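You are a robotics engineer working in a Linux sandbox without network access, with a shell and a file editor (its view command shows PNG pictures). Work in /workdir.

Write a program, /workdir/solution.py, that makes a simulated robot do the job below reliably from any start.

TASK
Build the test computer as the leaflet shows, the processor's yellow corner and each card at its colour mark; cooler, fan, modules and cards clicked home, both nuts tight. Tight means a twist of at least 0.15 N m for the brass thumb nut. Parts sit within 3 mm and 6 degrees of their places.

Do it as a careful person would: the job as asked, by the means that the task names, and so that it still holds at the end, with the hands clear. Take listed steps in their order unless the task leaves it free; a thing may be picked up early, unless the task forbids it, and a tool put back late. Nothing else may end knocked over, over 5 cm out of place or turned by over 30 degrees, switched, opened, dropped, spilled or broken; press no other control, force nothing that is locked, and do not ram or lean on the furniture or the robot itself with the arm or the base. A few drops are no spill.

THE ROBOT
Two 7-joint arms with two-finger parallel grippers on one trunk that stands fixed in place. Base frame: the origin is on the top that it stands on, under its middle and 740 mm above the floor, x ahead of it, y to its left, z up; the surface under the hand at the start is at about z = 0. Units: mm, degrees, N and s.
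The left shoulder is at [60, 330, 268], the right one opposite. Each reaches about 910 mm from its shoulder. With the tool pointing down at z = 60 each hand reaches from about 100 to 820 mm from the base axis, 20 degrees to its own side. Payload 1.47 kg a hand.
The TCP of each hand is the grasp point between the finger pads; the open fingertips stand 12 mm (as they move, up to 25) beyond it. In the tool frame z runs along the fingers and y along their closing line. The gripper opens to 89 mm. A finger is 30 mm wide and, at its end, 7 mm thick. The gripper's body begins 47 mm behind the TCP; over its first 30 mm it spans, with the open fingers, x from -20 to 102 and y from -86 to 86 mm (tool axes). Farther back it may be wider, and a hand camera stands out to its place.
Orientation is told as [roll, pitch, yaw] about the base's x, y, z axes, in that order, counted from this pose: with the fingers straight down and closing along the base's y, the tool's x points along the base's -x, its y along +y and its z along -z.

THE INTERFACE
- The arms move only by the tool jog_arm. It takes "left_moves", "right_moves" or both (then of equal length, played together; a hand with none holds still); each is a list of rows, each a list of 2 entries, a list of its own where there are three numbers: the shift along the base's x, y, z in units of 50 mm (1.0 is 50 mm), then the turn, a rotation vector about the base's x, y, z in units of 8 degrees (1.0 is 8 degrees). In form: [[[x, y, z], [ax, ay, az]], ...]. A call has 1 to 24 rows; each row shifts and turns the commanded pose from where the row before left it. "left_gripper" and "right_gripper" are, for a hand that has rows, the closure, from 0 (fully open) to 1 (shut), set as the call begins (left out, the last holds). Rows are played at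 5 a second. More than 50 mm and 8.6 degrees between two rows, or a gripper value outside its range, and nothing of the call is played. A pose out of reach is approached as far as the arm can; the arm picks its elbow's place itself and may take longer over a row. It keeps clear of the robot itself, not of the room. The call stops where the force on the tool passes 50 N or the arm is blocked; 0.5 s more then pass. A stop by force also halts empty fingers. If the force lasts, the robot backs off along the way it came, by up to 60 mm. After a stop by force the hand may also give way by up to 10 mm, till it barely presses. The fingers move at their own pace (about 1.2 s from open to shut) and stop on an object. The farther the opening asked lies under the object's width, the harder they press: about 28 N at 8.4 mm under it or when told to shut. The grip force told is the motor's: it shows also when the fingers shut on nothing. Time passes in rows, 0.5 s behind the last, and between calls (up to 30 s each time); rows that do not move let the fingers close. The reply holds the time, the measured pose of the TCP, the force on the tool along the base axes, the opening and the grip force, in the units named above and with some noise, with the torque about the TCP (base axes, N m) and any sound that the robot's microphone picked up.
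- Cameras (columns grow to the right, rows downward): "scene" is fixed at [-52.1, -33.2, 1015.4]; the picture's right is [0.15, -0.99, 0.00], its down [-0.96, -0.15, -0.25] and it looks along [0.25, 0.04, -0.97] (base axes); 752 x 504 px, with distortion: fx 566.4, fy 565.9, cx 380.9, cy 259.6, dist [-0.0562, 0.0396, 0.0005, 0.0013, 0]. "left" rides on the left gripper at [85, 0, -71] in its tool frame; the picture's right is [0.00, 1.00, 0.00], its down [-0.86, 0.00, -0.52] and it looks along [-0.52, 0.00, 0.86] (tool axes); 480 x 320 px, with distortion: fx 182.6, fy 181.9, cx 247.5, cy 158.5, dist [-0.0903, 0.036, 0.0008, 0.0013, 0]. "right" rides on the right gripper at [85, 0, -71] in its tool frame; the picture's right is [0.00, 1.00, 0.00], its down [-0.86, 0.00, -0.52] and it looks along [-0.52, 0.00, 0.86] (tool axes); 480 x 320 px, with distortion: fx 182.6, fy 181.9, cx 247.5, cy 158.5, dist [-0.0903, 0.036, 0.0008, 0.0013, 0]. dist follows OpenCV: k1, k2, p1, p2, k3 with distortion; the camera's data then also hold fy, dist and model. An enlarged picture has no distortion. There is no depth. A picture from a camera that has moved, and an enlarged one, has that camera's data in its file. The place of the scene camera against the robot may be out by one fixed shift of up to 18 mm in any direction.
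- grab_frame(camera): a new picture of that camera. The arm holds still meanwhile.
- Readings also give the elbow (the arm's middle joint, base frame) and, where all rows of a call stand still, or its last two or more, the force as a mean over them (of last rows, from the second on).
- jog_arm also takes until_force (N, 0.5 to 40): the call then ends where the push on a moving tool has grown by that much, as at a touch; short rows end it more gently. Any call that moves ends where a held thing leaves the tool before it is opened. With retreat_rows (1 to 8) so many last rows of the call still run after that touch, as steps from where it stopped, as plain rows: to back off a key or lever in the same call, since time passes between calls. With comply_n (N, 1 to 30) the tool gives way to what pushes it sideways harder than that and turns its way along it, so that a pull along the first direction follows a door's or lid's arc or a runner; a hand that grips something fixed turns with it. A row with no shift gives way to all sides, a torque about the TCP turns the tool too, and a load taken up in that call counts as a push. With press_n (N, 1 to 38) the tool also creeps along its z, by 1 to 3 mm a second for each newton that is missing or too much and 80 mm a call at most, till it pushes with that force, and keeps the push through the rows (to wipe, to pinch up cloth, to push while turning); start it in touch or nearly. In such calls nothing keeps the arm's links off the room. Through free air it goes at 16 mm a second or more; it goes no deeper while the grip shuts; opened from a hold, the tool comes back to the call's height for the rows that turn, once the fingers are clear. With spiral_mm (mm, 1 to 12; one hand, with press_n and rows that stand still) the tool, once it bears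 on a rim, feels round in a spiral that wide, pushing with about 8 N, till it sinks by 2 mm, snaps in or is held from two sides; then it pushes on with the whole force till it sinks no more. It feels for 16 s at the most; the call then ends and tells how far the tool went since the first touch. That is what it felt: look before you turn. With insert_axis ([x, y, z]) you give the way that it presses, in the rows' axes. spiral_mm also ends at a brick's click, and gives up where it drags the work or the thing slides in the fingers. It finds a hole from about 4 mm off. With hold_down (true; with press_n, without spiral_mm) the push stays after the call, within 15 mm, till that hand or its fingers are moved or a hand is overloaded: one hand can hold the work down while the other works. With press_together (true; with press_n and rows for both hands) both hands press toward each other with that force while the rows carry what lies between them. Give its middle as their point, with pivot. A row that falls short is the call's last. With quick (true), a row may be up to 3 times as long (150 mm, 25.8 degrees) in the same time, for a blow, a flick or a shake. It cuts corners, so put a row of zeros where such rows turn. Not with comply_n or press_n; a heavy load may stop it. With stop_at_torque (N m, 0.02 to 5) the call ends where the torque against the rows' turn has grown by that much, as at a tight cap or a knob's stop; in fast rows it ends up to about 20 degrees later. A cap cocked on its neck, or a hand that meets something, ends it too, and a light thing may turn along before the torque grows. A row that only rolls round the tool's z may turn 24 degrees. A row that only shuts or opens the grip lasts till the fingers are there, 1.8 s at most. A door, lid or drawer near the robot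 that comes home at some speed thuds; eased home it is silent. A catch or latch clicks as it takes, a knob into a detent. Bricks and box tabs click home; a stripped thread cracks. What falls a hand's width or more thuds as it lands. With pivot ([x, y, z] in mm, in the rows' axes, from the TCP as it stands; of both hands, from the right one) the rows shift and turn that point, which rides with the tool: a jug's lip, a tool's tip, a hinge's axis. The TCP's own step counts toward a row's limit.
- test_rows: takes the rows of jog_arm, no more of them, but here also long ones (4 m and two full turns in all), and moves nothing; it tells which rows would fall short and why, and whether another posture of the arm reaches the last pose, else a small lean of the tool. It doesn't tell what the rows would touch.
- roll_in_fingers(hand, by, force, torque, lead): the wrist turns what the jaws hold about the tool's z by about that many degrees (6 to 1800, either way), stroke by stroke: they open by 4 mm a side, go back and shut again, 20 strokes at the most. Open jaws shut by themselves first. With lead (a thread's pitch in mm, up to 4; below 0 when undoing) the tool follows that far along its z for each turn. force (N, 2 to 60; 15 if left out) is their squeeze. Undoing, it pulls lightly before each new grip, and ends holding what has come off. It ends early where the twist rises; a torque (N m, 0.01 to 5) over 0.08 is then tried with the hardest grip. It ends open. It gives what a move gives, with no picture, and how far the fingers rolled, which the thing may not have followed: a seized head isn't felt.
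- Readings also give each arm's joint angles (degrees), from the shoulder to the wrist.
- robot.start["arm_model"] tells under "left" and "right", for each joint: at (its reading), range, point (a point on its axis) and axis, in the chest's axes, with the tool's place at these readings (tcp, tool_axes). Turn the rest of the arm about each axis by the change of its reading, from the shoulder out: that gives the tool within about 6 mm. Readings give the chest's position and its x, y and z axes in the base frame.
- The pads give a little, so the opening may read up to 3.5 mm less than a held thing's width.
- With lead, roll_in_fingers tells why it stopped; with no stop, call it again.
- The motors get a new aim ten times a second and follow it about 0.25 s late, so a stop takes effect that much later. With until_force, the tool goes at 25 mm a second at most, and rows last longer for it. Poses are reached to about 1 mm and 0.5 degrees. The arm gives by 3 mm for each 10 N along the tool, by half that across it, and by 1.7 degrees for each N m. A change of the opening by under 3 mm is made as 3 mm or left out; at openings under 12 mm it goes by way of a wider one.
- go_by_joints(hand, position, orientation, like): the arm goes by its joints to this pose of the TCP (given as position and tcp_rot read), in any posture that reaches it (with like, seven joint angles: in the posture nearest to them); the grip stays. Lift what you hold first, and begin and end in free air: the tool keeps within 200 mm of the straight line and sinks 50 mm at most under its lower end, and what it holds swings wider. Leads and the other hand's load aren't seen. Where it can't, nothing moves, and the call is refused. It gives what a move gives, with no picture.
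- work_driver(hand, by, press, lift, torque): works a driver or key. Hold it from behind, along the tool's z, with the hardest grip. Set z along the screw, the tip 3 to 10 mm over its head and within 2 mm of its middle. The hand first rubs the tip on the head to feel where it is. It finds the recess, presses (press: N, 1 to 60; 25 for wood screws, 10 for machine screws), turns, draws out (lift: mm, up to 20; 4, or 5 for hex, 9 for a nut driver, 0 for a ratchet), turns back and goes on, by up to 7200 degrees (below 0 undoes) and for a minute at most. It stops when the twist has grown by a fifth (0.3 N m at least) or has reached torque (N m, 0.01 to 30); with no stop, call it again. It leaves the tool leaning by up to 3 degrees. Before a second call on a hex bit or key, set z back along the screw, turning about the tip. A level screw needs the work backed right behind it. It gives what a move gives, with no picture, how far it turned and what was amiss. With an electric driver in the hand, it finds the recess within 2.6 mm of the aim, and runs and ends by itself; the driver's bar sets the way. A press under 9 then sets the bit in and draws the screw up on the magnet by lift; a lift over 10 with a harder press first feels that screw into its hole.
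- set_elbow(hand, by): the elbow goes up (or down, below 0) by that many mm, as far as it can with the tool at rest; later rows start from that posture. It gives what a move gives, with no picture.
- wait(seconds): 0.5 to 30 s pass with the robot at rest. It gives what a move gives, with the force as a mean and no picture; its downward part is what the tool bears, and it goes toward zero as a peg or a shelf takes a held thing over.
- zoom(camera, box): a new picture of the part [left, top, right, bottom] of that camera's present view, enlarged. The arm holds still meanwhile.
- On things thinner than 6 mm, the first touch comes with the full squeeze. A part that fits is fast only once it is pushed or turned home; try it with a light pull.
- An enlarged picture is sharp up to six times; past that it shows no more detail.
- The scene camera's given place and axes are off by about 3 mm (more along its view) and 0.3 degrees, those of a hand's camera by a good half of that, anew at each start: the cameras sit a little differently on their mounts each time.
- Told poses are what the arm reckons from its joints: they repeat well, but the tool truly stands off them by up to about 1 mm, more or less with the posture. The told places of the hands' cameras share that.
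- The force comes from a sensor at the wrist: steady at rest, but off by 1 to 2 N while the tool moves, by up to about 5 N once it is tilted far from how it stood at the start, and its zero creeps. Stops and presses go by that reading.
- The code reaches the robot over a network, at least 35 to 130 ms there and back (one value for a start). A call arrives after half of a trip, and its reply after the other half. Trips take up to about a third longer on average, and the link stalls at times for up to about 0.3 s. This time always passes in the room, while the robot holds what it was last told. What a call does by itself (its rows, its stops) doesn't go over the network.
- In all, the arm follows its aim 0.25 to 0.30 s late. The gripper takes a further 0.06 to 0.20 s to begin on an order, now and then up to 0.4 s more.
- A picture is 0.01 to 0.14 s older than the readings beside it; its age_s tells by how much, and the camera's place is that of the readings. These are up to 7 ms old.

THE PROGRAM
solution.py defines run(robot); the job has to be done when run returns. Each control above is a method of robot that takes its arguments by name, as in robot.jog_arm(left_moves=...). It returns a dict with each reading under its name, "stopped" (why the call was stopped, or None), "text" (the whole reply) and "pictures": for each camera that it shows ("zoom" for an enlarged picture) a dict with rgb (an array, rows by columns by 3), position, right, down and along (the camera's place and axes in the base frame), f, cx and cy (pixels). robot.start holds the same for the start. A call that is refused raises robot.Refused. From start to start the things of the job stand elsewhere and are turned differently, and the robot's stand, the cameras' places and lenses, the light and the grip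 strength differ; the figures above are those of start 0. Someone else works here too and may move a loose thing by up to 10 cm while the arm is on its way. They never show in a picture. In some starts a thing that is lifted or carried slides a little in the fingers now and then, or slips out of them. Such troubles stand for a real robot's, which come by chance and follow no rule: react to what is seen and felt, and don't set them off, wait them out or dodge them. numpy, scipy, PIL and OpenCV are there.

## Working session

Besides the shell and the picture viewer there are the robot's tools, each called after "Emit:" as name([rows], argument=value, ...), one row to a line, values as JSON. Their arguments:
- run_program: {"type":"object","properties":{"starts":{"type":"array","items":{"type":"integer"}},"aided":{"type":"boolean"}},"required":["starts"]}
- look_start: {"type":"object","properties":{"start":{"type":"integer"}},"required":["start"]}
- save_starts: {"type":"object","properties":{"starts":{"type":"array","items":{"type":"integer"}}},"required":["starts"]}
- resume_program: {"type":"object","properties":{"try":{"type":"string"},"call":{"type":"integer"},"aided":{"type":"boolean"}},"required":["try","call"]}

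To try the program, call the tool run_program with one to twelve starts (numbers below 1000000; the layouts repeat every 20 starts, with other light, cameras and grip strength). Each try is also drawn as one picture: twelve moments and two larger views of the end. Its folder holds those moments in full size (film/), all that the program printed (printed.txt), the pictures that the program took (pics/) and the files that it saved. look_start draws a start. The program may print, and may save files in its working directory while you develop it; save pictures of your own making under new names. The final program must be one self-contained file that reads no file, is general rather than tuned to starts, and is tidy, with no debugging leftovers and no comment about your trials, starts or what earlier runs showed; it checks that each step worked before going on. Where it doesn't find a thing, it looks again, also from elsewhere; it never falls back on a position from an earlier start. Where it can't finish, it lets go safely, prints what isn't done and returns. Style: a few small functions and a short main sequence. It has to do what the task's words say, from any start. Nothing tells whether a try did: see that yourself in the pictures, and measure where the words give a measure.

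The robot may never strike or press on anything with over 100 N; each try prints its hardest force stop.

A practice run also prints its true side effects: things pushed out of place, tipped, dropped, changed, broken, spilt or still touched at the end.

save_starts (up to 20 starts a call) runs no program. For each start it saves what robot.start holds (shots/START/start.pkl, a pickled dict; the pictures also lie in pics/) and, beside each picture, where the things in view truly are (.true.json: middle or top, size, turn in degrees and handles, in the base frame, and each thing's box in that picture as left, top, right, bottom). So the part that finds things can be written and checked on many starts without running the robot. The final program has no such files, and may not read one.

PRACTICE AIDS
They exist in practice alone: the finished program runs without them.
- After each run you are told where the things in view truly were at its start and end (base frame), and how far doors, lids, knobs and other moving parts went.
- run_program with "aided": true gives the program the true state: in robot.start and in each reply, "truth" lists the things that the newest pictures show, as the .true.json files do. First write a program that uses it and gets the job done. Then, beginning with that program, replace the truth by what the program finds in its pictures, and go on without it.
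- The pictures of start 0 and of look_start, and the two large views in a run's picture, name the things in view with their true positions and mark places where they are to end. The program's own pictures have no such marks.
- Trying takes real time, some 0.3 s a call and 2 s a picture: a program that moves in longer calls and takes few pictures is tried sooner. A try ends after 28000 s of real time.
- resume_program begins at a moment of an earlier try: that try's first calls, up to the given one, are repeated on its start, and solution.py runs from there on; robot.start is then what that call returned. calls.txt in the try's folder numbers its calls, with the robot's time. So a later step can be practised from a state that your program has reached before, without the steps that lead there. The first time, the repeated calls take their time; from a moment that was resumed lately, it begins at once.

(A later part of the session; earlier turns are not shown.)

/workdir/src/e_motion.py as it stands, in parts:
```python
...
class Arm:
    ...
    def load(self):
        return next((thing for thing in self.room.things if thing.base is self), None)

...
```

```bash
cd /workdir && cat src/h_*.py src/j_*.py
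```

```text
# ---------------------------------------------------------------- taking the parts

LEANS = range(-30, 76, 5)    # about the closing line; above 0 the hand's camera is on the upper side


def holds(arm, width):
    return max(0.87 * width - 2, 0.7) < arm.gap < width + 3


def lowest(tool, gap):
    return apply(tool, skin(hand_boxes(gap), 200))[:, 2].min()


def loose_grips(part):
    """Grips for a part that lies askew: as deep as its bed allows, and leaning toward its own upright."""
    kind, bed = part.kind, part.bed
    tip, asides = fingertip(kind.width), np.linspace(-0.4, 0.4, 5) * part.shape.radius
    for yaw, pitch, aside, higher in itertools.product(kind.grip_yaws, range(-180, 180, 10), asides, (0, 4, 8)):
        tool = part.pose @ upright(*kind.core, yaw) @ DOWN @ frame(turn=(0, pitch, 0)) @ frame((aside, 0, 15 - tip))
        lean, askew = np.degrees(np.arcsin(tool[2, :2].clip(-1, 1)))
        if tool[2, 2] < 0 and -32 < lean < 50 and abs(askew) < 35:
            tool = backed(tool, max(bed + 2 - lowest(tool, kind.width), 0) + higher)
            x, _, z = apply(inv(tool), part.middle)
            depth, left = tip - z, max(LEANS[0] - pitch, pitch - 55, 0)
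            if depth > 0:
                worth = 3 * min(depth, 12) - abs(x) + x * np.sin(np.radians(pitch)) * 1.5
                yield worth - left - 0.1 * abs(pitch) - 0.2 * abs(lean) - abs(askew), inv(part.pose) @ tool


def edge_grips(part):
    """Grips across a lying board, level or at its slant, and to one side so that the other hand has room."""
    half, far = -part.kind.core[2], min(38, part.shape.boxes[0, 4] - 11)
    for aside, roll, pitch in itertools.product({-far, -22, 22, far}, (-90, 90), (-90, 90)):
        tips = part.pose @ frame(part.kind.core + (0, aside, 0), (roll, 0, 0)) @ frame(turn=(0, pitch, 0))
        slant, level = tilt_of(tips @ DOWN), upright(*tips[:3, 3], yaw_of(tips @ DOWN)) @ DOWN
        for worth, pose in (-slant, tips), (5 - slant, raised(level, -half * abs(tips[2, 1]) * (slant > 8))):
            if slant < (45 if pose is tips else 20):
                yield worth + abs(aside) / 2, inv(part.pose) @ pose @ frame((0, 0, -fingertip(2 * half)))


def grips_beside(part, held):
    """The grips for fitting a board that keep clear of a hand that holds it so."""
    hand, fingers = [(held, hand_boxes(part.kind.width_in(held)))], skin(hand_boxes(20), 8)
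    return [(worth, grip) for worth, grip in part.kind.grips() if distance_to(hand, apply(grip, fingers)).min() > 3]


def room_onward(room, arm, part, grip):
    """The room at the seat for this grip, or for the other hand if the part has to be passed to it."""
    if not is_edgewise(grip):
        return best_seat(room, arm, part, grip)[0]
    return 25 * any(best_seat(room, room.other(arm), part, second)[0] > 0 for _, second in grips_beside(part, grip))


def best_grip(room, part, grips, arms, for_seat=True):
    """The arm, grip and first posture that leave most room at the part, and at its seat if it is to go there."""
    best, pose = (-1e3, None), part.gripped_pose
    for worth, grip in sorted(grips, key=by_worth, reverse=True):
        if worth < best[0]:
            break
        shut = 5 + 10 * room.hand_room(pose @ grip, part.kind.width_in(grip) + 2, part)
        for arm in arms:
            failures = sum(arm is other and alike(pose @ grip, tool) for other, tool in part.failed)
            most = worth - 0.02 * abs(pose[1, 3] - arm.chain.points[0, 1]) - 12 * failures
            needed = max(25 + best[0] - most, TOO_TIGHT)
            if needed < min(25, shut):
                margin, posture = approach(room, arm, part, pose, grip)
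                if for_seat and margin > needed:
                    margin = min(margin, room_onward(room, arm, part, grip))
                if margin > needed:
                    best = most + min(margin, shut, 25) - 25, (arm, grip, posture)
    return best[1]


def reach_for(room, part, arm, grip, posture):
    """Closes in on the part, looking again at each stage, till the fingers are round it."""
    def tool():
        return part.gripped_pose @ grip

    views, deeper = [], 8 * is_edgewise(grip)    # beside a lying board the fingers go down till they touch
    note('pick', arm.side, 'tilt', tilt_of(part.pose), 'tool tilt', tilt_of(tool() @ DOWN), 'mid', apply(inv(grip), part.shape.middle)) #DEV
    arm.travel(posture, above(backed(tool(), 50), part, inv(grip)))
    arm.grip(part.kind.opening_for(grip))
    clear = min(apply(part.pose, part.shape.skin)[:, 2].max() + 12 - lowest(tool(), arm.gap), 50)
    for span, doubt in (40, 3), (5, 1):
        views.append(arm.look(part.middle, part.shape.span + span))
        if not measure_waiting(room, part, views, doubt):
            raise Trouble('it is not where it was')
        arm.glide(backed(tool(), clear), until_force=8)
    arm.glide(backed(tool(), 3), within=0.7, until_force=6)
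    if arm.touch(backed(tool(), -deeper)) > 2.5 + deeper:
        raise Trouble('the fingers met something')
    if deeper:
        note('edge', (inv(tool()) @ arm.pose)[:3, 3], arm.force) #DEV
        arm.jog(backed(arm.pose, fingertip(part.kind.width_in(grip)) - fingertip(arm.gap) - 1))


def pick(room, part, arm, grip, posture):
    part.failed.append((arm, part.gripped_pose @ grip))
    reach_for(room, part, arm, grip, posture)
    arm.grip(0)
    if not holds(arm, part.kind.width_in(grip)):
        raise Trouble('the fingers missed it')
    part.failed.pop()
    part.base, part.place = arm, frame((inv(arm.pose) @ part.gripped_pose @ grip)[:3, 3] * (1, 0, 1)) @ inv(grip)


def free_spots(room, part):
    """Places on the table with much room round them and in easy reach of both hands, each after its worth."""
    spots = MAP[35:115:5, 40:261:5].reshape(-1, 2) @ np.eye(2, 3) + 5 * UP
    free = distance_to(room.obstacles(part), spots) - part.shape.radius
    away = np.linalg.norm(spots[:, None, :2] - [arm.chain.points[0, :2] for arm in room.arms], axis=2)
    worth = np.minimum(free, 70) - 0.3 * np.maximum(np.abs(away - 480) - 170, 0).sum(1) - 1e3 * (free < 15)
    for _ in range(8):
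        best = worth.argmax()
        yield worth[best], spots[best] * (1, 1, 0)
        worth[np.linalg.norm(spots - spots[best], axis=1) < 50] -= 100


def lay_down(room, arm, part):
    """Sets the held part on a free place of the table, as nearly upright as the hand can."""
    def choices():
        spots = list(free_spots(room, part))
        for lean in LEANS:
            tool = DOWN @ frame(turn=(0, lean, 0))
            bottom = apply(tool @ part.place, part.shape.hull)[:, 2].min()
            drop = max(bottom + 1.5 - lowest(tool, arm.gap), 0)
            tool = frame(-apply(tool @ part.place, part.shape.middle) * (1, 1, 0) + (drop - bottom) * UP) @ tool
            for (worth, spot), yaw in itertools.product(spots, range(0, 360, 30)):
                yield worth / 3 - tilt_of(tool @ part.place) - drop - 0.1 * abs(lean), upright(*spot, yaw) @ tool

    for _, tool in sorted(choices(), key=by_worth, reverse=True):
        margin, posture = approach(room, arm, part, tool @ part.place, inv(part.place))
        if margin > 12:
            break
    else:
        raise Trouble('there is no room to set it down')
    note('lay', tool[:3, 3], 'tool tilt', tilt_of(tool @ DOWN), 'part tilt', tilt_of(tool @ part.place), 'margin', margin) #DEV
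    arm.travel(posture, above(backed(tool, 50), part, part.place))
    arm.glide(backed(tool, 25), within=3, until_force=8)
    arm.touch(backed(tool, -3), 2.5)
    part.set(part.pose, None)
    arm.grip(arm.gap + 12)
    arm.rise()


def hand_over(room, giver, part):
    """Passes a board that is held by its edges to the other hand, which takes its faces; else lays it down."""
    held, mirror = inv(part.place), giver.chain.mirror
    slant = frame(turn=(-45 * mirror, 0, 0)) @ upright(0, 0, 0, 90 * mirror * np.sign(held[0, 2]))
    meetings = [upright(340, 0, 290, yaw) @ slant @ held for yaw in (0, -15, 15, -30, 30)]
    giver.go(max(meetings, key=lambda tool: min(giver.posture_for([tool])[1], 20)))
    choice = best_grip(room, part, grips_beside(part, held), [room.other(giver)])
    if not choice:
        return lay_down(room, giver, part)
    try:
        pick(room, part, *choice)
        part.ready = True
    finally:
        idle = room.other(part.base)
        idle.grip(idle.gap + 14)
        idle.jog(idle.aim @ frame((0, 0, -110)), 15)
        idle.park()


def drag(arm, tool, shift):
    """Sets the shut fingertips on a thing, with the tool at about this pose, and drags it by the shift."""
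    arm.glide(above(tool), gap=0)
    arm.glide(raised(tool, 8), until_force=8)
    arm.touch(raised(tool, -8), 2.5)
    arm.yield_through([STILL] * 2 + [[list((shift + 1.5 * unit(shift)) / 20 / 50), [0, 0, 0]]] * 20, press_n=3)
    arm.rise()


def drag_clear(room, part):
    """Drags a part that no hand can take toward where there is more room."""
    points, solids = apply(part.pose, part.shape.skin) + 2.5 * UP, room.obstacles(part)
    top = max(points[np.linalg.norm((points - part.middle)[:, :2], axis=1) < 10, 2]) - 2.5
    around = np.c_[circle(*part.middle[:2], part.shape.radius + 12, 24), np.full(24, part.bed + 3)]

    def worth(shift):
        way = np.concatenate([points + shift * share for share in (0.3, 0.6, 1)])
        far = np.linalg.norm(part.middle + shift - (330, 0, 0))
        return (distance_to(solids, around + shift) > 0).sum() - (distance_to(solids, way) < 0).sum() - far / 15

    def choices():
        for arm, yaw in itertools.product(room.arms, range(0, 360, 30)):
            tool = upright(*part.middle[:2], top + fingertip(0), yaw) @ DOWN
            way = [above(tool), tool, frame(shift) @ tool]
            posture, margin = arm.posture_for(way)
            yield min(margin, *(5 + 10 * room.hand_room(pose, 0, part) for pose in way[1:])), arm, tool, posture

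    shift = max(np.c_[circle(0, 0, 40, 16), np.zeros(16)], key=worth)
    margin, arm, tool, posture = max(choices(), key=by_worth)
    note('drag', arm.side, shift, 'margin', margin) #DEV
    if margin < TOO_TIGHT:
        raise Trouble('no hand can get at it')
    arm.travel(posture, above(tool))
    drag(arm, tool, shift)
    part.place = frame(shift) @ part.place


def fetch(room, part):
    """Picks the part up, if possible in a grip in which it can be fitted."""
    if not part.found:
        search_elsewhere(room, part)
    if part.base is None:
        inspect(room, part)
    room.before, is_board = overlook(room), part.kind.is_board
    stands = tilt_of(part.pose) < (60 if is_board else 30)
    choice = stands and best_grip(room, part, part.kind.grips(), room.arms)
    part.ready = bool(choice)
    choice = choice or best_grip(room, part, edge_grips(part) if is_board else loose_grips(part), room.arms, is_board)
    if choice:
        pick(room, part, *choice)
        part.base.rise()
        if not holds(part.base, part.kind.width_in(choice[1])):
            raise Trouble('it slipped out')
    elif part.base is None and not (stands and is_board):
        drag_clear(room, part)
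    else:
        raise Trouble('no hand can take it to its place')


def take(room, part):
    """Gets the part into a hand, in a grip in which it can be fitted; first rights, moves or passes it if need be."""
    for _ in range(9):
        if part.base not in room.arms:
            fetch(room, part)
        elif part.ready:
            return
        elif part.kind.is_board:
            hand_over(room, part.base, part)
        else:
            lay_down(room, part.base, part)
    raise Trouble('it cannot be got into a good grip')


# ---------------------------------------------------------------- the job

PATIENCE = 12    # troubles with one kind of part


def draw_back(room):
    """Sees what the hands still hold, and lifts them clear of the work."""
    for arm in room.arms:
        arm.call('wait', seconds=0.5)
        arm.aim, load = arm.pose, arm.load()
        if load and not holds(arm, load.kind.width_in(inv(load.place))):
            load.lose()
        if not arm.load() and arm.gap < OPEN - 10:
            arm.grip(arm.gap + 10)
        arm.rise()


def install(room, part):
    if part.base is room.chassis:
        arm = return_to(room, part)
    else:
        take(room, part)
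        arm = put(room, part)
    if part.shape is NUT:
        tighten(part, arm)
    arm.rise()
    if not part.kind.force:
        check_seat(room, part, arm)


def persist(room, parts):
    """Installs parts of one kind, in any order. After any trouble it looks at everything afresh and tries again."""
    troubles, troubled = 0, False
    while parts and troubles < PATIENCE:
        try:
            if troubled:
                draw_back(room)
                if parts[0].base is None:
                    parts[0].lose()
            if troubled or not room.marks:
                survey(room)
            if parts[0].base is None and troubles % 2 == 0 and troubled:
                parts.append(parts.pop(0))    # another one may be in its way
            troubled = False
            install(room, parts[0])
            parts.pop(0).done = True
        except (Trouble, room.robot.Refused) as trouble:
            print(f'{parts[0].name}: {trouble}')
            troubles, troubled = troubles + 1, True
    return not parts


def finish(room):
    """Sets down what a hand still holds and takes both hands away from the work."""
    try:
        draw_back(room)
        for arm in room.arms:
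            if arm.load():
                lay_down(room, arm, arm.load())
            arm.park()
    except (Trouble, room.robot.Refused) as trouble:
        print(f'While drawing back: {trouble}')


def run(robot):
    room = Room(robot)
    built = all(persist(room, [part for part in room.parts if part.name == name]) for name in KINDS)
    finish(room)
    print('The computer is built.' if built else 'Not done: ' + ', '.join(p.name for p in room.parts if not p.done))
```

```bash
cd /workdir && cat src/i_*.py; cat dev/log.py dev/x7.py dev/build.py
```

```text
# ---------------------------------------------------------------- fitting the parts

SLIDES = (1.5, 0.3, 1.5, 0.3, 2, 0.3), (4, 0.3, 7, 0.3, 4, 0.3), (5, 0.3, 7, 0.3, 14, 0.3)    # in the fingers
PAD = frame((0, 0, 17))
TWIST = 0.22    # N m, for the nuts


def measure_held(part, views, fingers):
    """Corrects the part's place in the fingers, where it may have slid."""
    best, weights = Match(None, SURE - 0.05, 0), (1, 0.03, 1, 8, 1, 0.03) if part.kind.is_board else 1
    for doubt in SLIDES:
        match = fit(part.shape, views, Guess(fingers @ part.place, fingers @ PAD, np.array(doubt) * weights), [])
        best = match if match.share > best.share + 0.05 else best
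        if best.share > 0.75:
            break
    if best.pose is None:
        raise Trouble('it is not seen in the fingers')
    part.place = inv(fingers) @ best.pose
    if part.kind.is_board:
        tilt = np.degrees(np.arcsin(part.place[1, 2]))
        note('tilt', tilt) #DEV
        part.place = PAD @ frame(turn=(-tilt, 0, 0)) @ inv(PAD) @ part.place


def show(room, arm, part):
    """Shows a board to the other hand's camera, since its own sees it edge on; a card's colour tells its seat."""
    mirror = arm.chain.mirror
    arm.go(upright(330, 30 * mirror, 290, 180 - 17.4 * mirror) @ DOWN)
    view = room.other(arm).look(apply(arm.pose, (0, 0, 28)), part.shape.radius + 15)
    fingers, share, _ = fit(FINGER_BACKS, [view], Guess(arm.pose, arm.pose, (1.5, 0.01, 1.5, 0.01, 0.01, 0.01)), [])
    if share < SURE:
        raise Trouble('the fingers are not to be seen')
    view.hand = [(fingers, hand_boxes(arm.gap))]
    measure_held(part, [view], fingers)
    if part.shape is CARD:
        pose, faces = fingers @ part.place, np.mgrid[-1:2:2, -50:51:10, -54:0:6].reshape(3, -1).T
        part.seat = room.marks[main_colour([view], apply(pose, faces), [(pose, CARD.boxes)])]


def stud_offset(room, arm, part):
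    """By how much the part's stud, or the one nearer to the camera, stands off its place on the chassis."""
    tips = [room.chassis.pose @ upright(*stud, 118) for stud in STUDS if abs(stud[0] - part.seat[0]) < 100]
    tip = min(tips, key=lambda tip: np.linalg.norm((tip - arm.pose @ arm.mount)[:3, 3]))
    pose, share, _ = fit(STUD, [arm.look(tip[:3, 3], 25)], Guess(tip, tip, (1.5, 1.5, 0.2, 0.01, 0.01, 0.01)), [])
    return frame((inv(tip) @ pose)[:3, 3] * (share > 0.6))


def line_up(room, arm, part, aside):
    """Brings the part to just over its seat, measuring both on the way; gives the seat, and the tool's pose for it."""
    def seated():
        return room.chassis.pose @ seat @ inv(part.place) @ frame((0, aside, 0))

    def measure_both(views, doubt):
        shown = sum(len(view.edges(CHASSIS, room.chassis.pose, room.solids(room.chassis))[0]) for view in views)
        if (shown > 40 or len(views) > 1) and not measure(room, room.chassis, views, doubt):
            raise Trouble('the chassis is not where it was')
        if not part.kind.is_board:
            measure_held(part, [arm.look(part.middle, part.shape.span + 10)] if len(views) > 1 else views, arm.pose)

    if part.kind.is_board:
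        show(room, arm, part)
    margin, posture, seat = best_seat(room, arm, part, inv(part.place))
    note('seat', margin, yaw_of(seat)) #DEV
    if margin < 2 * TOO_TIGHT:
        if not part.kind.is_board:
            lay_down(room, arm, part)
        raise Trouble('its seat cannot be reached in this grip')
    arm.travel(posture, above(backed(seated(), 50), part, part.place))
    measure_both(*arm.look_twice(apply(room.chassis.pose, part.seat), 110), (2.5, 2.5, 1.5, 0.1, 0.1, 1))
    if part.shape in (BAR, NUT):
        seat = stud_offset(room, arm, part) @ seat
    arm.glide(above(seated(), part, part.place), within=2)
    arm.glide(raised(seated(), part.kind.entry + 10), until_force=8)
    measure_both([arm.look(apply(room.chassis.pose, part.seat), 75)], (0.3, 0.3, 0.2, 0.05, 0.05, 0.1))
    arm.glide(raised(seated(), part.kind.entry + 2), within=0.5, until_force=6)
    return seat, seated()


def click_in(arm, part, seated):
    arm.sounds = ''
    height = arm.touch(raised(seated, -4)) - 4
    note('touch', height) #DEV
    if height > 4 and not part.kind.is_board:
        arm.feel_round()
        arm.relax()
        note('felt', (inv(seated) @ arm.pose)[:3, 3]) #DEV
    arm.bear_down(part.kind.force, seated[2, 3] - 4, 6 * part.kind.is_board)
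    arm.ease()
    note('press', arm.clicked(), (inv(seated) @ arm.pose)[:3, 3]) #DEV
    return arm.clicked()


def feel_in(arm, part, seated):
    """Lowers the part till it, or the fingers, come to rest; tries a little to the side while it sits on a rim."""
    for x, y in (0, 0), *circle(0, 0, 1.2, 4), *circle(0, 0, 2.2, 8):
        arm.glide(frame((x, y, part.kind.entry + 2)) @ seated, 4, within=0.5)
        height = arm.touch(frame((x, y, -4)) @ seated) - 4
        note('touch', height) #DEV
        if height < 7.5:
            arm.ease()
            return True
    return False


def start_thread(arm, part, seated):
    """Feels the nut onto its stud and turns it under a light push; a light pull shows whether the thread took it."""
    unloaded = arm.force
    height = arm.touch(raised(seated, 0))
    arm.feel_round()
    note('touch', height, 'sank to', (inv(seated) @ arm.pose)[:3, 3]) #DEV
    start = arm.aim
    arm.twist(STROKE, press_n=6)
    arm.relax()
    arm.jog(raised(arm.aim, 3), 1)
    note('pull', arm.force - unloaded) #DEV
    if unloaded[2] - arm.force[2] < 3:
        return False
    arm.ease()
    arm.grip(part.kind.width + 10)
    arm.jog(start)
    return True


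def put(room, part):
    """Puts the held part in its place and lets go of it."""
    arm, insert = part.base, click_in if part.kind.force else start_thread if part.shape is NUT else feel_in
    for aside in (0, 1.3, -1.3) if part.kind.is_board else (0, 0):    # a board may stand on the lip of its slot
        seat, seated = line_up(room, arm, part, aside)
        if insert(arm, part, seated):
            part.base, part.place = room.chassis, seat
            arm.grip(part.kind.width + 8)
            return arm
        arm.rise()
    if not part.kind.is_board:
        lay_down(room, arm, part)
    raise Trouble('it did not go in')


def return_to(room, part):
    """Brings a hand back over a part that is on its seat; its fingers go round a nut."""
    _, grip = next(part.kind.grips())
    _, posture, seat, arm = max(((*best_seat(room, arm, part, grip), arm) for arm in room.arms), key=by_worth)
    arm.travel(posture, above(backed(room.chassis.pose @ seat @ grip, 50), part, inv(grip)))
    if part.shape is NUT:
        part.place = seat
        if not measure(room, part, *arm.look_twice(part.middle, 45), (2, 2, 4, 0.3, 0.3, 0.1)):
            part.lose()
            raise Trouble('it is not on its stud')
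        reach_for(room, part, arm, raised(grip, 3), posture)
        part.place = seat
    return arm


def tighten(part, arm):
    """Runs the nut down its stud, stroke by stroke, till it bears the twist without turning."""
    start = upright(*arm.pose[:2, 3], part.pose[2, 3] + 6.5 + fingertip(part.kind.width), yaw_of(arm.pose @ DOWN)) @ DOWN
    for _ in range(30):
        arm.glide(start, within=2)
        arm.yield_through([STILL] * 4, gap=0, comply_n=2)
        tight = holds(arm, part.kind.width) and arm.twist(STROKE, stop_at_torque=TWIST)
        note('T', arm.reply[arm.side + '_wrist_torque']) #DEV
        arm.play([STILL], part.kind.width + 8)
        if tight:
            return
    raise Trouble('it does not get tight')


def check_seat(room, part, arm):
    """Measures a part that has been let go against the chassis, from the same two places."""
    seat = part.place
    for _ in range(4):
        arm.grip(OPEN)
        wide, close = arm.look_twice(part.middle, 110, part.shape.span + 15)
        seen = measure(room, room.chassis, wide, (1, 1, 0.3, 0.05, 0.05, 0.5))
        seen = seen and measure(room, part, close, (2.5, 2.5, 1.5, 2, 2, 2))
        off = inv(seat) @ part.place
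        note('check', off[:3, 3], turn_between(np.eye(4), off)) #DEV
        if seen and np.abs(off[:3, 3]).max() < 2 and tilt_of(off) < (1.6 if part.shape is PROCESSOR else 3):
            return
        if not seen or part.shape is not PROCESSOR:
            break
        lid = upright(*apply(part.pose, (0, 0, 4.6 + fingertip(0))), yaw_of(arm.pose @ DOWN)) @ DOWN
        drag(arm, lid, (room.chassis.pose @ seat - part.pose)[:3, 3] * (1, 1, 0))
    if part.shape is NUT:
        part.place = seat
    else:
        part.set(part.pose, None)
    raise Trouble('it does not sit right')
import pickle as _pk, time as _tm, traceback as _tb
np.set_printoptions(precision=2,suppress=True,linewidth=170)
_STD=('stops so far','clock','left_','right_','chest','head pan','left joints allow','right joints allow')
class Log:
    def __init__(s,robot): s._r=robot; s.start=robot.start; s.Refused=robot.Refused; s.n=0; s.truth=robot.start.get('truth')
    def __getattr__(s,name):
        def call(**k):
            t=_tm.time()
            try: r=getattr(s._r,name)(**k); c=_G['time'].setdefault(name,[0,0]); c[0]+=1; c[1]+=_tm.time()-t
            except s._r.Refused as e: print('  REFUSED',name,e); raise
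            s.n+=1; _G['n']=s.n
            if r.get('truth'): s.truth=_G['truth']=r['truth']
            side=k.get('hand') or ('left' if 'left_moves' in k else 'right' if 'right_moves' in k else None)
            if side:
                extra=[l for l in r['text'].split('\n') if l and not l.startswith(_STD)]
                o={a:b for a,b in k.items() if not a.endswith('_moves') and a not in('hand','position','orientation','like','insert_axis')}
                o={a.split('_')[-1]:(round(b,2) if isinstance(b,float) else b) for a,b in o.items()}
                print('  #%d %.0fs %s %s %s p%s r%s F%s g%.1f/%.0f %s %s'%(s.n,r['clock'],name[:3],side[0],o or '',r[side+'_position'],r[side+'_tcp_rot'],r[side+'_contact_force'],r[side+'_finger_gap'],r[side+'_grasp_force'],[round(x) for x in r[side+'_joint angles']] if name[0]!='j' else '',' | '.join(extra)[:400]))
            return r
        return call
_G={'time':{},'n':0,'fits':[],'cp':{}}
_NAMES={id(v):k for k,v in globals().items() if isinstance(v,Shape)}
def _keep(v):
    if not hasattr(v,'_d'): v._d=dict(rgb=v.rgb.astype(np.uint8),f=v.f,cx=v.centre[0],cy=v.centre[1],camera=v.camera,hand=v.hand)
    return v._d
_fit=fit
def fit(shape,views,guess,solids):
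    pose,share,_=r=_fit(shape,views,guess,solids)
    if _G.get('quiet'): return r
    D=inv(guess.pivot)@pose@inv(guess.pose)@guess.pivot; name=_NAMES.get(id(shape),'?')
    print('  fit#%d'%len(_G['fits']),name,'%.2f'%share,np.r_[D[:3,3],turn_between(np.eye(4),D)])
    _G['fits'].append(dict(name=name,n=_G['n'],prior=guess.pose,pivot=guess.pivot,pose=pose,share=share,doubt=guess.doubt,solids=solids,views=[_keep(v) for v in views]))
    return r
def _quiet(f,label):
    def g(*a):
        q=_G.get('quiet'); _G['quiet']=True; t=_tm.process_time()
        try: r=f(*a)
        finally: _G['quiet']=q
        label(a,r,_tm.process_time()-t); return r
    return g
def _rec(a,m,t):
    room,part,views,place=a; w,pose=m
    print('  rec#%d'%len(_G['fits']),_NAMES[id(part.shape)],'%.2f'%w,'x%d'%len(views),apply(pose,part.shape.middle).round(),'tilt %.0f'%tilt_of(pose))
    _G['fits'].append(dict(name=_NAMES[id(part.shape)],n=_G['n'],place=place,pose=pose,share=w,solids=room.solids(part),views=[_keep(v) for v in views],truth=_G.get('truth')))
recognise=_quiet(recognise,_rec)
def _save(): _pk.dump(_G['fits'],open('fits.pkl','wb')); _pk.dump(_G['cp'],open('cp.pkl','wb'))
def _slim(start): return {k:({s:{a:b for a,b in p.items() if a!='rgb'} for s,p in v.items()} if k=='pictures' else v) for k,v in start.items()}
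def checkpoint(room,key):
    nodes=room.things+room.arms
    plain=lambda o:{k:v for k,v in vars(o).items() if isinstance(v,(np.ndarray,bool,int,float,tuple))}
    _G['cp'][key]=_pk.loads(_pk.dumps(dict(n=_G['n'],start=_G['start'],nodes=[plain(o) for o in nodes],bases=[None if t.base is None else nodes.index(t.base) for t in room.things],room={'leaflet':room.leaflet,'marks':room.marks},calibrated=[a.mount is not a.told_mount for a in room.arms],key=key)))
def make_room(robot):
    if 'CP' not in globals():
        _G['start']=_slim(robot.start); return Room(robot),False
    now=robot.start; robot.start=_G['start']=CP['start']; room=Room(robot); robot.start=now; nodes=room.things+room.arms
    for o,d in zip(nodes,CP['nodes']): vars(o).update(d)
    for t,b in zip(room.things,CP['bases']): t.base=None if b is None else nodes[b]
    for a in room.arms: a.read(now)
    vars(room).update(CP['room']); robot.n=_G['n']=CP['n']
    return room,True

def note(*a): print('  *',*[np.round(x,2) if isinstance(x,float) else x for x in a])
LAYOUTS={0: (233.0, 53.0), 1: (226.0, 115.0), 2: (333.0, 66.0), 3: (267.0, 17.0), 4: (232.0, 54.0), 5: (292.0, 73.0), 6: (206.0, 74.0), 7: (199.0, 128.0), 8: (194.0, 29.0), 9: (241.0, -71.0), 10: (301.0, 25.0), 11: (343.0, 6.0), 12: (196.0, 111.0), 13: (245.0, 77.0), 14: (330.0, 65.0), 15: (306.0, 13.0), 16: (331.0, 23.0), 17: (227.0, 46.0), 18: (264.0, 16.0), 19: (303.0, 21.0)}
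def note(*a): print('  *',*[np.round(x,2) if isinstance(x,float) else x for x in a])
_install,_survey,_overlook,_rise,_travel=install,survey,overlook,Arm.rise,Arm.travel
def survey(room):
    _survey(room); k='s%d'%_G['n']; checkpoint(room,k); note('surveyed',k,[p.name for p in room.parts if not p.found])
def overlook(room):
    w=_overlook(room); _G['cp']['wide%d'%_G['n']]={a.side:_keep(v) for a,v in w.items()}; return w
def install(room,part):
    k=room.parts.index(part)
    if _G.get('k')!=k:
        _G['k']=k; print('==',k,part.name,'call',_G['n']); checkpoint(room,k if k not in _G['cp'] else 'p%d'%_G['n'])
    _install(room,part)
def _drop(arm,how):
    part=arm.load(); k=part and arm.room.parts.index(part); D=globals().get('DROP',{})
    if D.get(k,'')[:1]==how and part.ready:
        spec=D.pop(k); note('DROP',spec); return float(spec[1:] or 0)
def _let(arm):
    arm.grip(arm.gap+14); arm.call('wait',seconds=1); arm.grip(0); raise Trouble('dropped on purpose')
def rise(arm):
    h=_drop(arm,'l')
    if h: arm.jog(raised(arm.aim,h),10); arm.jog(frame((3,3,0))@arm.aim); _let(arm)
    _rise(arm)
def travel(arm,posture,goal):
    f=_drop(arm,'t') if arm.load() and (not arm.load().kind.is_board or abs(arm.aim[2,3]-290)<1) else None
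    if f:
        p=arm.joints+(posture-arm.joints)*f; pose=arm.chain.tools(p[None])[0]; _travel(arm,p,pose); _let(arm)
    _travel(arm,posture,goal)
Arm.rise,Arm.travel=rise,travel
def run(robot):
    global DROP
    if 'PLANS' in globals():
        c=[t['centre'] for t in robot.start['truth'] if 'chassis' in t['name']]
        DROP=PLANS.get(min(LAYOUTS,key=lambda l:np.linalg.norm(np.subtract(LAYOUTS[l],c[0][:2]))),{}) if c else {}
    robot=Log(robot); t0=_tm.time(); left=[]
    try:
        room,resumed=make_room(robot); print('== - start call',_G['n'])
        todo=[p for k,p in enumerate(room.parts) if not p.done and k not in globals().get('SKIP',()) and k<=globals().get('LAST',99)]
        all(persist(room,[p for p in todo if p.name==name]) for name in KINDS)
        left=[room.parts.index(p) for p in todo if not p.done]; finish(room)
    except Exception: _tb.print_exc(); left.append('crash')
    _save(); print('RESULT',left or 'built','real %.0f cpu %.0f'%(_tm.time()-t0,_tm.process_time()),*['%s %d/%.0f'%(k[:3],*v) for k,v in _G['time'].items()],' '*1700+'.')
import sys,glob,pickle,base64,zlib,re
parts=sorted(glob.glob('/workdir/src/[a-y]_*.py')); args=sys.argv[1:]
text=''.join(open(p).read() for p in parts)
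if not args: text=''.join(l for l in text.splitlines(True) if not l.rstrip().endswith('#DEV'))
if '--resume' in args:
    i=args.index('--resume'); run,key=args[i+1:i+3]; del args[i:i+3]
    cps=pickle.load(open('/workdir/runs/%s/cp.pkl'%run,'rb')); cp=cps[int(key) if key.isdigit() else key]
    text+='\nimport pickle,base64,zlib\nCP=pickle.loads(zlib.decompress(base64.b64decode(%r)))\n'%base64.b64encode(zlib.compress(pickle.dumps(cp))).decode()
    print('resume at call',cp['n'])
for extra in args: text+='\n\n'+(open(extra).read() if extra.endswith('.py') else extra)+'\n'
open('/workdir/solution.py','w').write(text)
print(len(text.splitlines()),'lines')
```

```bash
cd /workdir && cat dev/r1.py dev/truthroom.py dev/dv.py; cat dev/ed.py; cat dev/sum.py; cat dev/w1.py dev/g3.py
```

```text
from dv import *
from dv import _R
from multiprocessing import Pool
exec(open('dev/truthroom.py').read())
def make(lay):
    r=_R(); r.start=pickle.load(open('shots/%d/start.pkl'%lay,'rb')); room=Room(r); T=truth_of(lay)+EXTRA.get(lay,[])
    set_from_truth(room,T); L=[t for t in T if 'leaflet' in t['name']]
    for arm in room.arms:
        place=upright(345,-350*arm.chain.mirror,500,180)@DOWN; J,M=arm.follow(arm.chain.postures(place),[place]); arm.joints=J[(10*np.minimum(M,0)-np.abs(J[:,0]-65)).argmax()]; arm.pose=arm.aim=place
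    return room
def why(arm,joints):
    chain=arm.chain; balls=chain.balls(joints[None]); links=(chain.owner>0)&(chain.owner<6)
    S=[TABLE,STAND,arm.room.leaflet]+arm.room.solids()[:1]
    return dict(own=chain.own_clearance(balls)[0]-15,slack=3*(chain.slack(joints[None])[0]-4),wall=(balls[...,1]-chain.radii).min()-arm.room.wall,sol=(distance_to(S,balls[:,links])-chain.radii[links]).min()-10,bent=2*min(joints[3]-35,joints[5]-15))
def one(lay):
    cv2.setNumThreads(1); room=make(lay); out='%2d'%lay
    for k,p in enumerate(room.parts):
        if p.shape is CARD: pass
        c=best_grip(room,p,p.kind.grips(),room.arms,True) if p.found and p.shape is not NUT else None
        if c:
            arm,g,_=c; a,b=approach(room,arm,p,p.pose,g)[0],best_seat(room,arm,p,g)[0]; t=tilt_of(g@DOWN); y=apply(g,(0,0,24.6))[1]
            if min(a,b)<14 or t>25 or abs(y)>5: out+=' %d%s%s%.0f/%.0f(p%.0f y%.0f)'%(k,p.name[0],arm.side[0].upper(),a,b,t,y)
        else:
            G=list(p.kind.grips()); G=G[:1] if p.shape is NUT else G
            out+=' [%s seat %s]'%(p.name[0],'/'.join('%.0f'%max(best_seat(room,a,p,g)[0] for _,g in G) for a in room.arms))
            if p.shape is not NUT: out+='[pick %s]'%'/'.join('%.0f'%max(approach(room,a,p,p.pose,g)[0] for _,g in G) for a in room.arms)
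        p.base,p.place=room.chassis,upright(*p.seat,p.kind.seat_yaws[0])
    return out
if __name__=='__main__':
    with Pool(2) as P:
        for o in P.imap(one,[int(a) for a in sys.argv[1:]] or range(20)): print(o,flush=True)
def set_from_truth(room,truth):
    by={}
    for t in truth: by.setdefault(t['name'],[]).append(t)
    if 'card holder' not in by:
        b=by['clamp bar'][0]; P=upright(*b['centre'][:2],0,b['yaw'])@inv(upright(70,-3,0,90)); by['card holder']=[dict(centre=P[:3,3],yaw=yaw_of(P))]
    if 'chip holder' not in by:
        b=by['processor'][0]; P=upright(*b['centre'][:2],0,b['yaw'])@inv(upright(-60,-10,0,0)); by['chip holder']=[dict(centre=P[:3,3],yaw=yaw_of(P))]
    def flat(t,z=0,turn=0): return upright(*t['centre'][:2],z,t['yaw']+turn)
    room.chassis.place=flat(by['test computer chassis'][0]); room.holders[0].place=flat(by['chip holder'][0]); room.holders[1].place=flat(by['card holder'][0])
    for p,n,k,dz in ((room.parts[1],'processor cooler',0,14),(room.parts[2],'cooler fan',0,6),(room.parts[10],'brass thumb nut',0,7.5),(room.parts[11],'brass thumb nut',1,7.5)):
        if k>=len(by.get(n,[])): p.tilt=99; continue
        t=by[n][k]; P=flat(t,t['centre'][2]-dz); p.tilt=t['tilt']
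        if np.abs(P[:3,3]-p.pose[:3,3]).max()>4 or n[0]=='b': p.set(P,None)
    L=by['computer leaflet'][0]; room.put_leaflet(L['centre'][0]+np.tan(np.radians(L['yaw']+90))*L['centre'][1]-98,L['yaw']+90)
def truth_now(room):
    return room.robot.grab_frame(camera='scene')['truth']
import sys,glob,pickle,time,json
sys.path[:0]=['/workdir']
exec(''.join(open(p).read() for p in sorted(glob.glob('/workdir/src/[a-z]_*.py'))))
from tools import montage
np.set_printoptions(precision=2,suppress=True,linewidth=170)
def camof(p):
    C=frame(p['position']); C[:3,:3]=np.c_[p['right'],p['down'],p['along']]; return C
def delta(A,B):
    D=inv(A)@B; return np.r_[D[:3,3],turn_between(np.eye(4),D)]
def draw(v,items,scale=2,solids=[]):
    im=cv2.resize(v.rgb.astype(np.uint8),None,fx=scale,fy=scale,interpolation=cv2.INTER_CUBIC)
    for shape,pose in items:
        P,n,s=v.edges(shape,pose,solids)
        if not len(P): continue
        u=v.project(apply(pose,P)); m,f=v.nearest_edges(u,n,s,1.5)
        for a,mm,ff in zip(u,m,f):
            cv2.circle(im,tuple(np.round((a+.5)*scale-.5).astype(int).tolist()),1,(0,255,0) if ff and abs(mm)<.5 else (255,255,0) if ff and abs(mm)<1 else (255,0,255),-1)
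    return im
def shape_of(n): return globals()[n]
def guess_of(f): return Guess(f['prior'],f['pivot'],f['doubt'])
def viewof(d): return View(d,d['camera'],d['hand'])
def fits(run): return pickle.load(open(glob.glob('/workdir/runs/%s/fits.pkl'%run)[0],'rb'))
class _R:
    class Refused(Exception): pass
def room_at(run,key):
    CP=pickle.load(open('/workdir/runs/%s/cp.pkl'%run,'rb'))[key]
    r=_R(); r.start=CP['start']; room=Room(r); nodes=room.things+room.arms
    for o,d in zip(nodes,CP['nodes']): vars(o).update(d)
    for t,b in zip(room.things,CP['bases']): t.base=None if b is None else nodes[b]
    vars(room).update(CP['room']); return room
def data(run): return pickle.load(open('/workdir/runs/%s/data.pkl'%run,'rb'))
NAMES={'processor':'processor','cooler':'processor cooler','fan':'cooler fan','regulator':'regulator module','memory module':'memory module','card':'card','clamp bar':'clamp bar','nut':'brass thumb nut','chassis':'test computer chassis','chip holder':'chip holder','card holder':'card holder'}
EXTRA={5:[dict(name='brass thumb nut',centre=[166,-312,11],yaw=140,tilt=90)]}
def truth_of(layout):
    T={}
    for f in glob.glob('/workdir/shots/%d/pics/*.true.json'%layout):
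        d=json.load(open(f)); d=d if isinstance(d,list) else d.get('things',d)
        for t in d: T[(t['name'],tuple(t['centre']))]=t
    return list(T.values())
def sub(path,old,new,n=1):
    path=path if '/' in path else __import__('glob').glob('/workdir/src/%s_*.py'%path)[0]
    s=open(path).read(); assert s.count(old)==n,(path,old,s.count(old)); open(path,'w').write(s.replace(old,new))
def between(path,a,b,new):
    path=path if '/' in path else __import__('glob').glob('/workdir/src/%s_*.py'%path)[0]
    s=open(path).read(); i=s.index(a); j=s.index(b,i+1) if b else len(s); open(path,'w').write(s[:i]+new+s[j:])
import sys,re,glob
pre=sys.argv[1] if len(sys.argv)>1 else sorted(glob.glob('runs/*'))[-1][5:8]
only=sys.argv[2] if len(sys.argv)>2 else None   # 'bad' = only parts with trouble, or regex of part heads
for d in sorted(glob.glob('runs/%s*'%pre)):
    out=''; strokes=0
    for l in open(d+'/printed.txt'):
        l=re.sub(r"stops so far: \d+, the hardest at \d+ N( \| )?","",l.rstrip("\n")); t=l.strip()
        if t in('','.'): continue
        if l.startswith('=='): out+='\n@'+l[3:].replace('memory module','mem').replace(' call ','#')+':'; continue
        if l.startswith('RESULT'): out+='\n@'+t[:120].strip(); continue
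        m=re.match(r'fit#(\d+) (\S+) ([\d.]+) \[(.*)\]',t)
        if m:
            v=[float(x) for x in m[4].split()]; big=max(map(abs,v))
            out+=' %s%d'%(m[2][0]+m[2][-1].lower(),round(100*float(m[3])))+('(#%s %s)'%(m[1],','.join('%.0f'%x for x in v)) if (big>4.5 or float(m[3])<.5) and m[2]!='?' else ''); continue
        m=re.match(r'#(\d+) (\d+)s (\w+) (\w) (.*)',t)
        if m:
            if "'gripper': 1.0}" in t: out+=' [g%s]'%(re.search(r' g([\d.]+)',t)[1])
            ex=re.split(r' g[\d.]+/\d+ ?(?:\[[^\]]*\])? ?',t)[-1].strip()
            ex=re.sub(r'stopped in row \d+ \(\w+ hand\): the force on the tool changed by as much[^|]*','' if "'force': 4" in t or "'force': 2.5" in t else 'TOUCH',ex).replace('heard: snap','').replace('; the commanded pose is now the measured one','').strip(' |')
            if ex: out+=' <#%s %s>'%(m[1],ex[:150])
            continue
        t=re.sub(r'\s+',' ',t); t=re.sub(r'(\d\.\d)\d+',r'\1',t) if not t.startswith(('* T','rec')) else t
        t=t.replace(', ',',').replace('[ ','[').replace(' ]',']').replace('. ',' ').replace('.]',']')
        if t.startswith('* T '): out+=' T%.0f'%(100*float(t.strip(']').split(',')[-1])); continue
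        if t.startswith('* surveyed'): out=re.sub(r'( (\?\?|[A-Z][a-z])\d+)+(?=( rec#.*)?$)','',out)
        out+=' '+(t[2:] if t.startswith('*') else '{%s}'%t if t.startswith('rec') else '\n   !! '+t+'\n     ')[:400]
    out=re.sub(r'( \[g2[23]\.[0-9]\] T-?[0-9]+){2,}',' T..',out); out=re.sub(r' <#\d+ [^>]*(torque|spiral|sank|twist|felt|press)[^>]*>','',out)
    blocks=out.split('\n@')
    if only=='bad': blocks=[b for b in blocks if '!!' in b or '<#' in b or b.startswith('RESULT')]
    elif only: blocks=[b for b in blocks if re.match(only,b) or b.startswith('RESULT')]
    print('#####',d[5:],'\n'.join(b[:int(sys.argv[3]) if len(sys.argv)>3 else 2500] for b in blocks))
from dv import *
ims=[]
for spec in sys.argv[1:]:
    run,key=spec.split(':'); cp=pickle.load(open('runs/%s/cp.pkl'%run,'rb')); room=room_at(run,key); n=int(key[1:])
    W=sorted(int(k[4:]) for k in cp if str(k).startswith('wide')); now=max(w for w in W if w<=n); bef=[w for w in W if w<now]
    print(W)
    for side in 'left','right':
        v=viewof(cp['wide%d'%now][side]); b=viewof(cp['wide%d'%bef[-1]][side]) if bef else None
        im=cv2.resize(v.rgb.astype(np.uint8),None,fx=2,fy=2,interpolation=cv2.INTER_CUBIC)
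        m=cv2.resize(unexplained(room,v,b),None,fx=2,fy=2,interpolation=cv2.INTER_NEAREST)
        cv2.drawContours(im,cv2.findContours(m,cv2.RETR_LIST,cv2.CHAIN_APPROX_SIMPLE)[0],-1,(255,0,255),1)
        print(side,[(p[:2].round().tolist(),round(r)) for p,r in suspects(room,v,b)]); ims.append(im)
montage(ims,2,'v/a.png')
from dv import *
ims=[]
for spec in sys.argv[1:]:
    run,names=spec.split(':'); F=fits(run+'*')
    for name in names.split(','):
      for k,f in enumerate(F):
        if name=='rec' and 'place' in f or f['name']==name or name==str(k):
            for d in f['views']:
                v=viewof(d); im=draw(v,[(shape_of(f['name']),f['pose'])],2,f['solids'])
                cv2.putText(im,'%s %d %s %.2f t%.0f'%(run[-3:],k,f['name'],f['share'],tilt_of(f['pose'])),(3,20),0,.7,(255,255,0),2); ims.append(im)
if len(ims)>4: ims=[cv2.resize(im,None,fx=2/3,fy=2/3,interpolation=cv2.INTER_AREA) for im in ims]
montage(ims[:12],2 if len(ims)<=4 else 3,'v/a.png')
```

```bash
cd /workdir && ls shots/0 shots/0/pics; python3 -c "
import json,glob
f=glob.glob('shots/4/**/*scene*.true.json',recursive=True)[0]
for t in json.load(open(f)): print(t)
" | cut -c1-330; nproc; free -m; du -sh runs; df -h /workdir | tail -1
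```

```text
shots/0:
pics
start.pkl

shots/0/pics:
000_left.json
000_left.png
000_left.true.json
000_right.json
000_right.png
000_right.true.json
000_scene.json
000_scene.png
000_scene.true.json
time_s
things
2
               total        used        free      shared  buff/cache   available
Mem:            3984         303        3736          13         136        3681
Swap:              0           0           0
5.3G	runs
/dev/vda        252G  7.1G   75G   9% /
```

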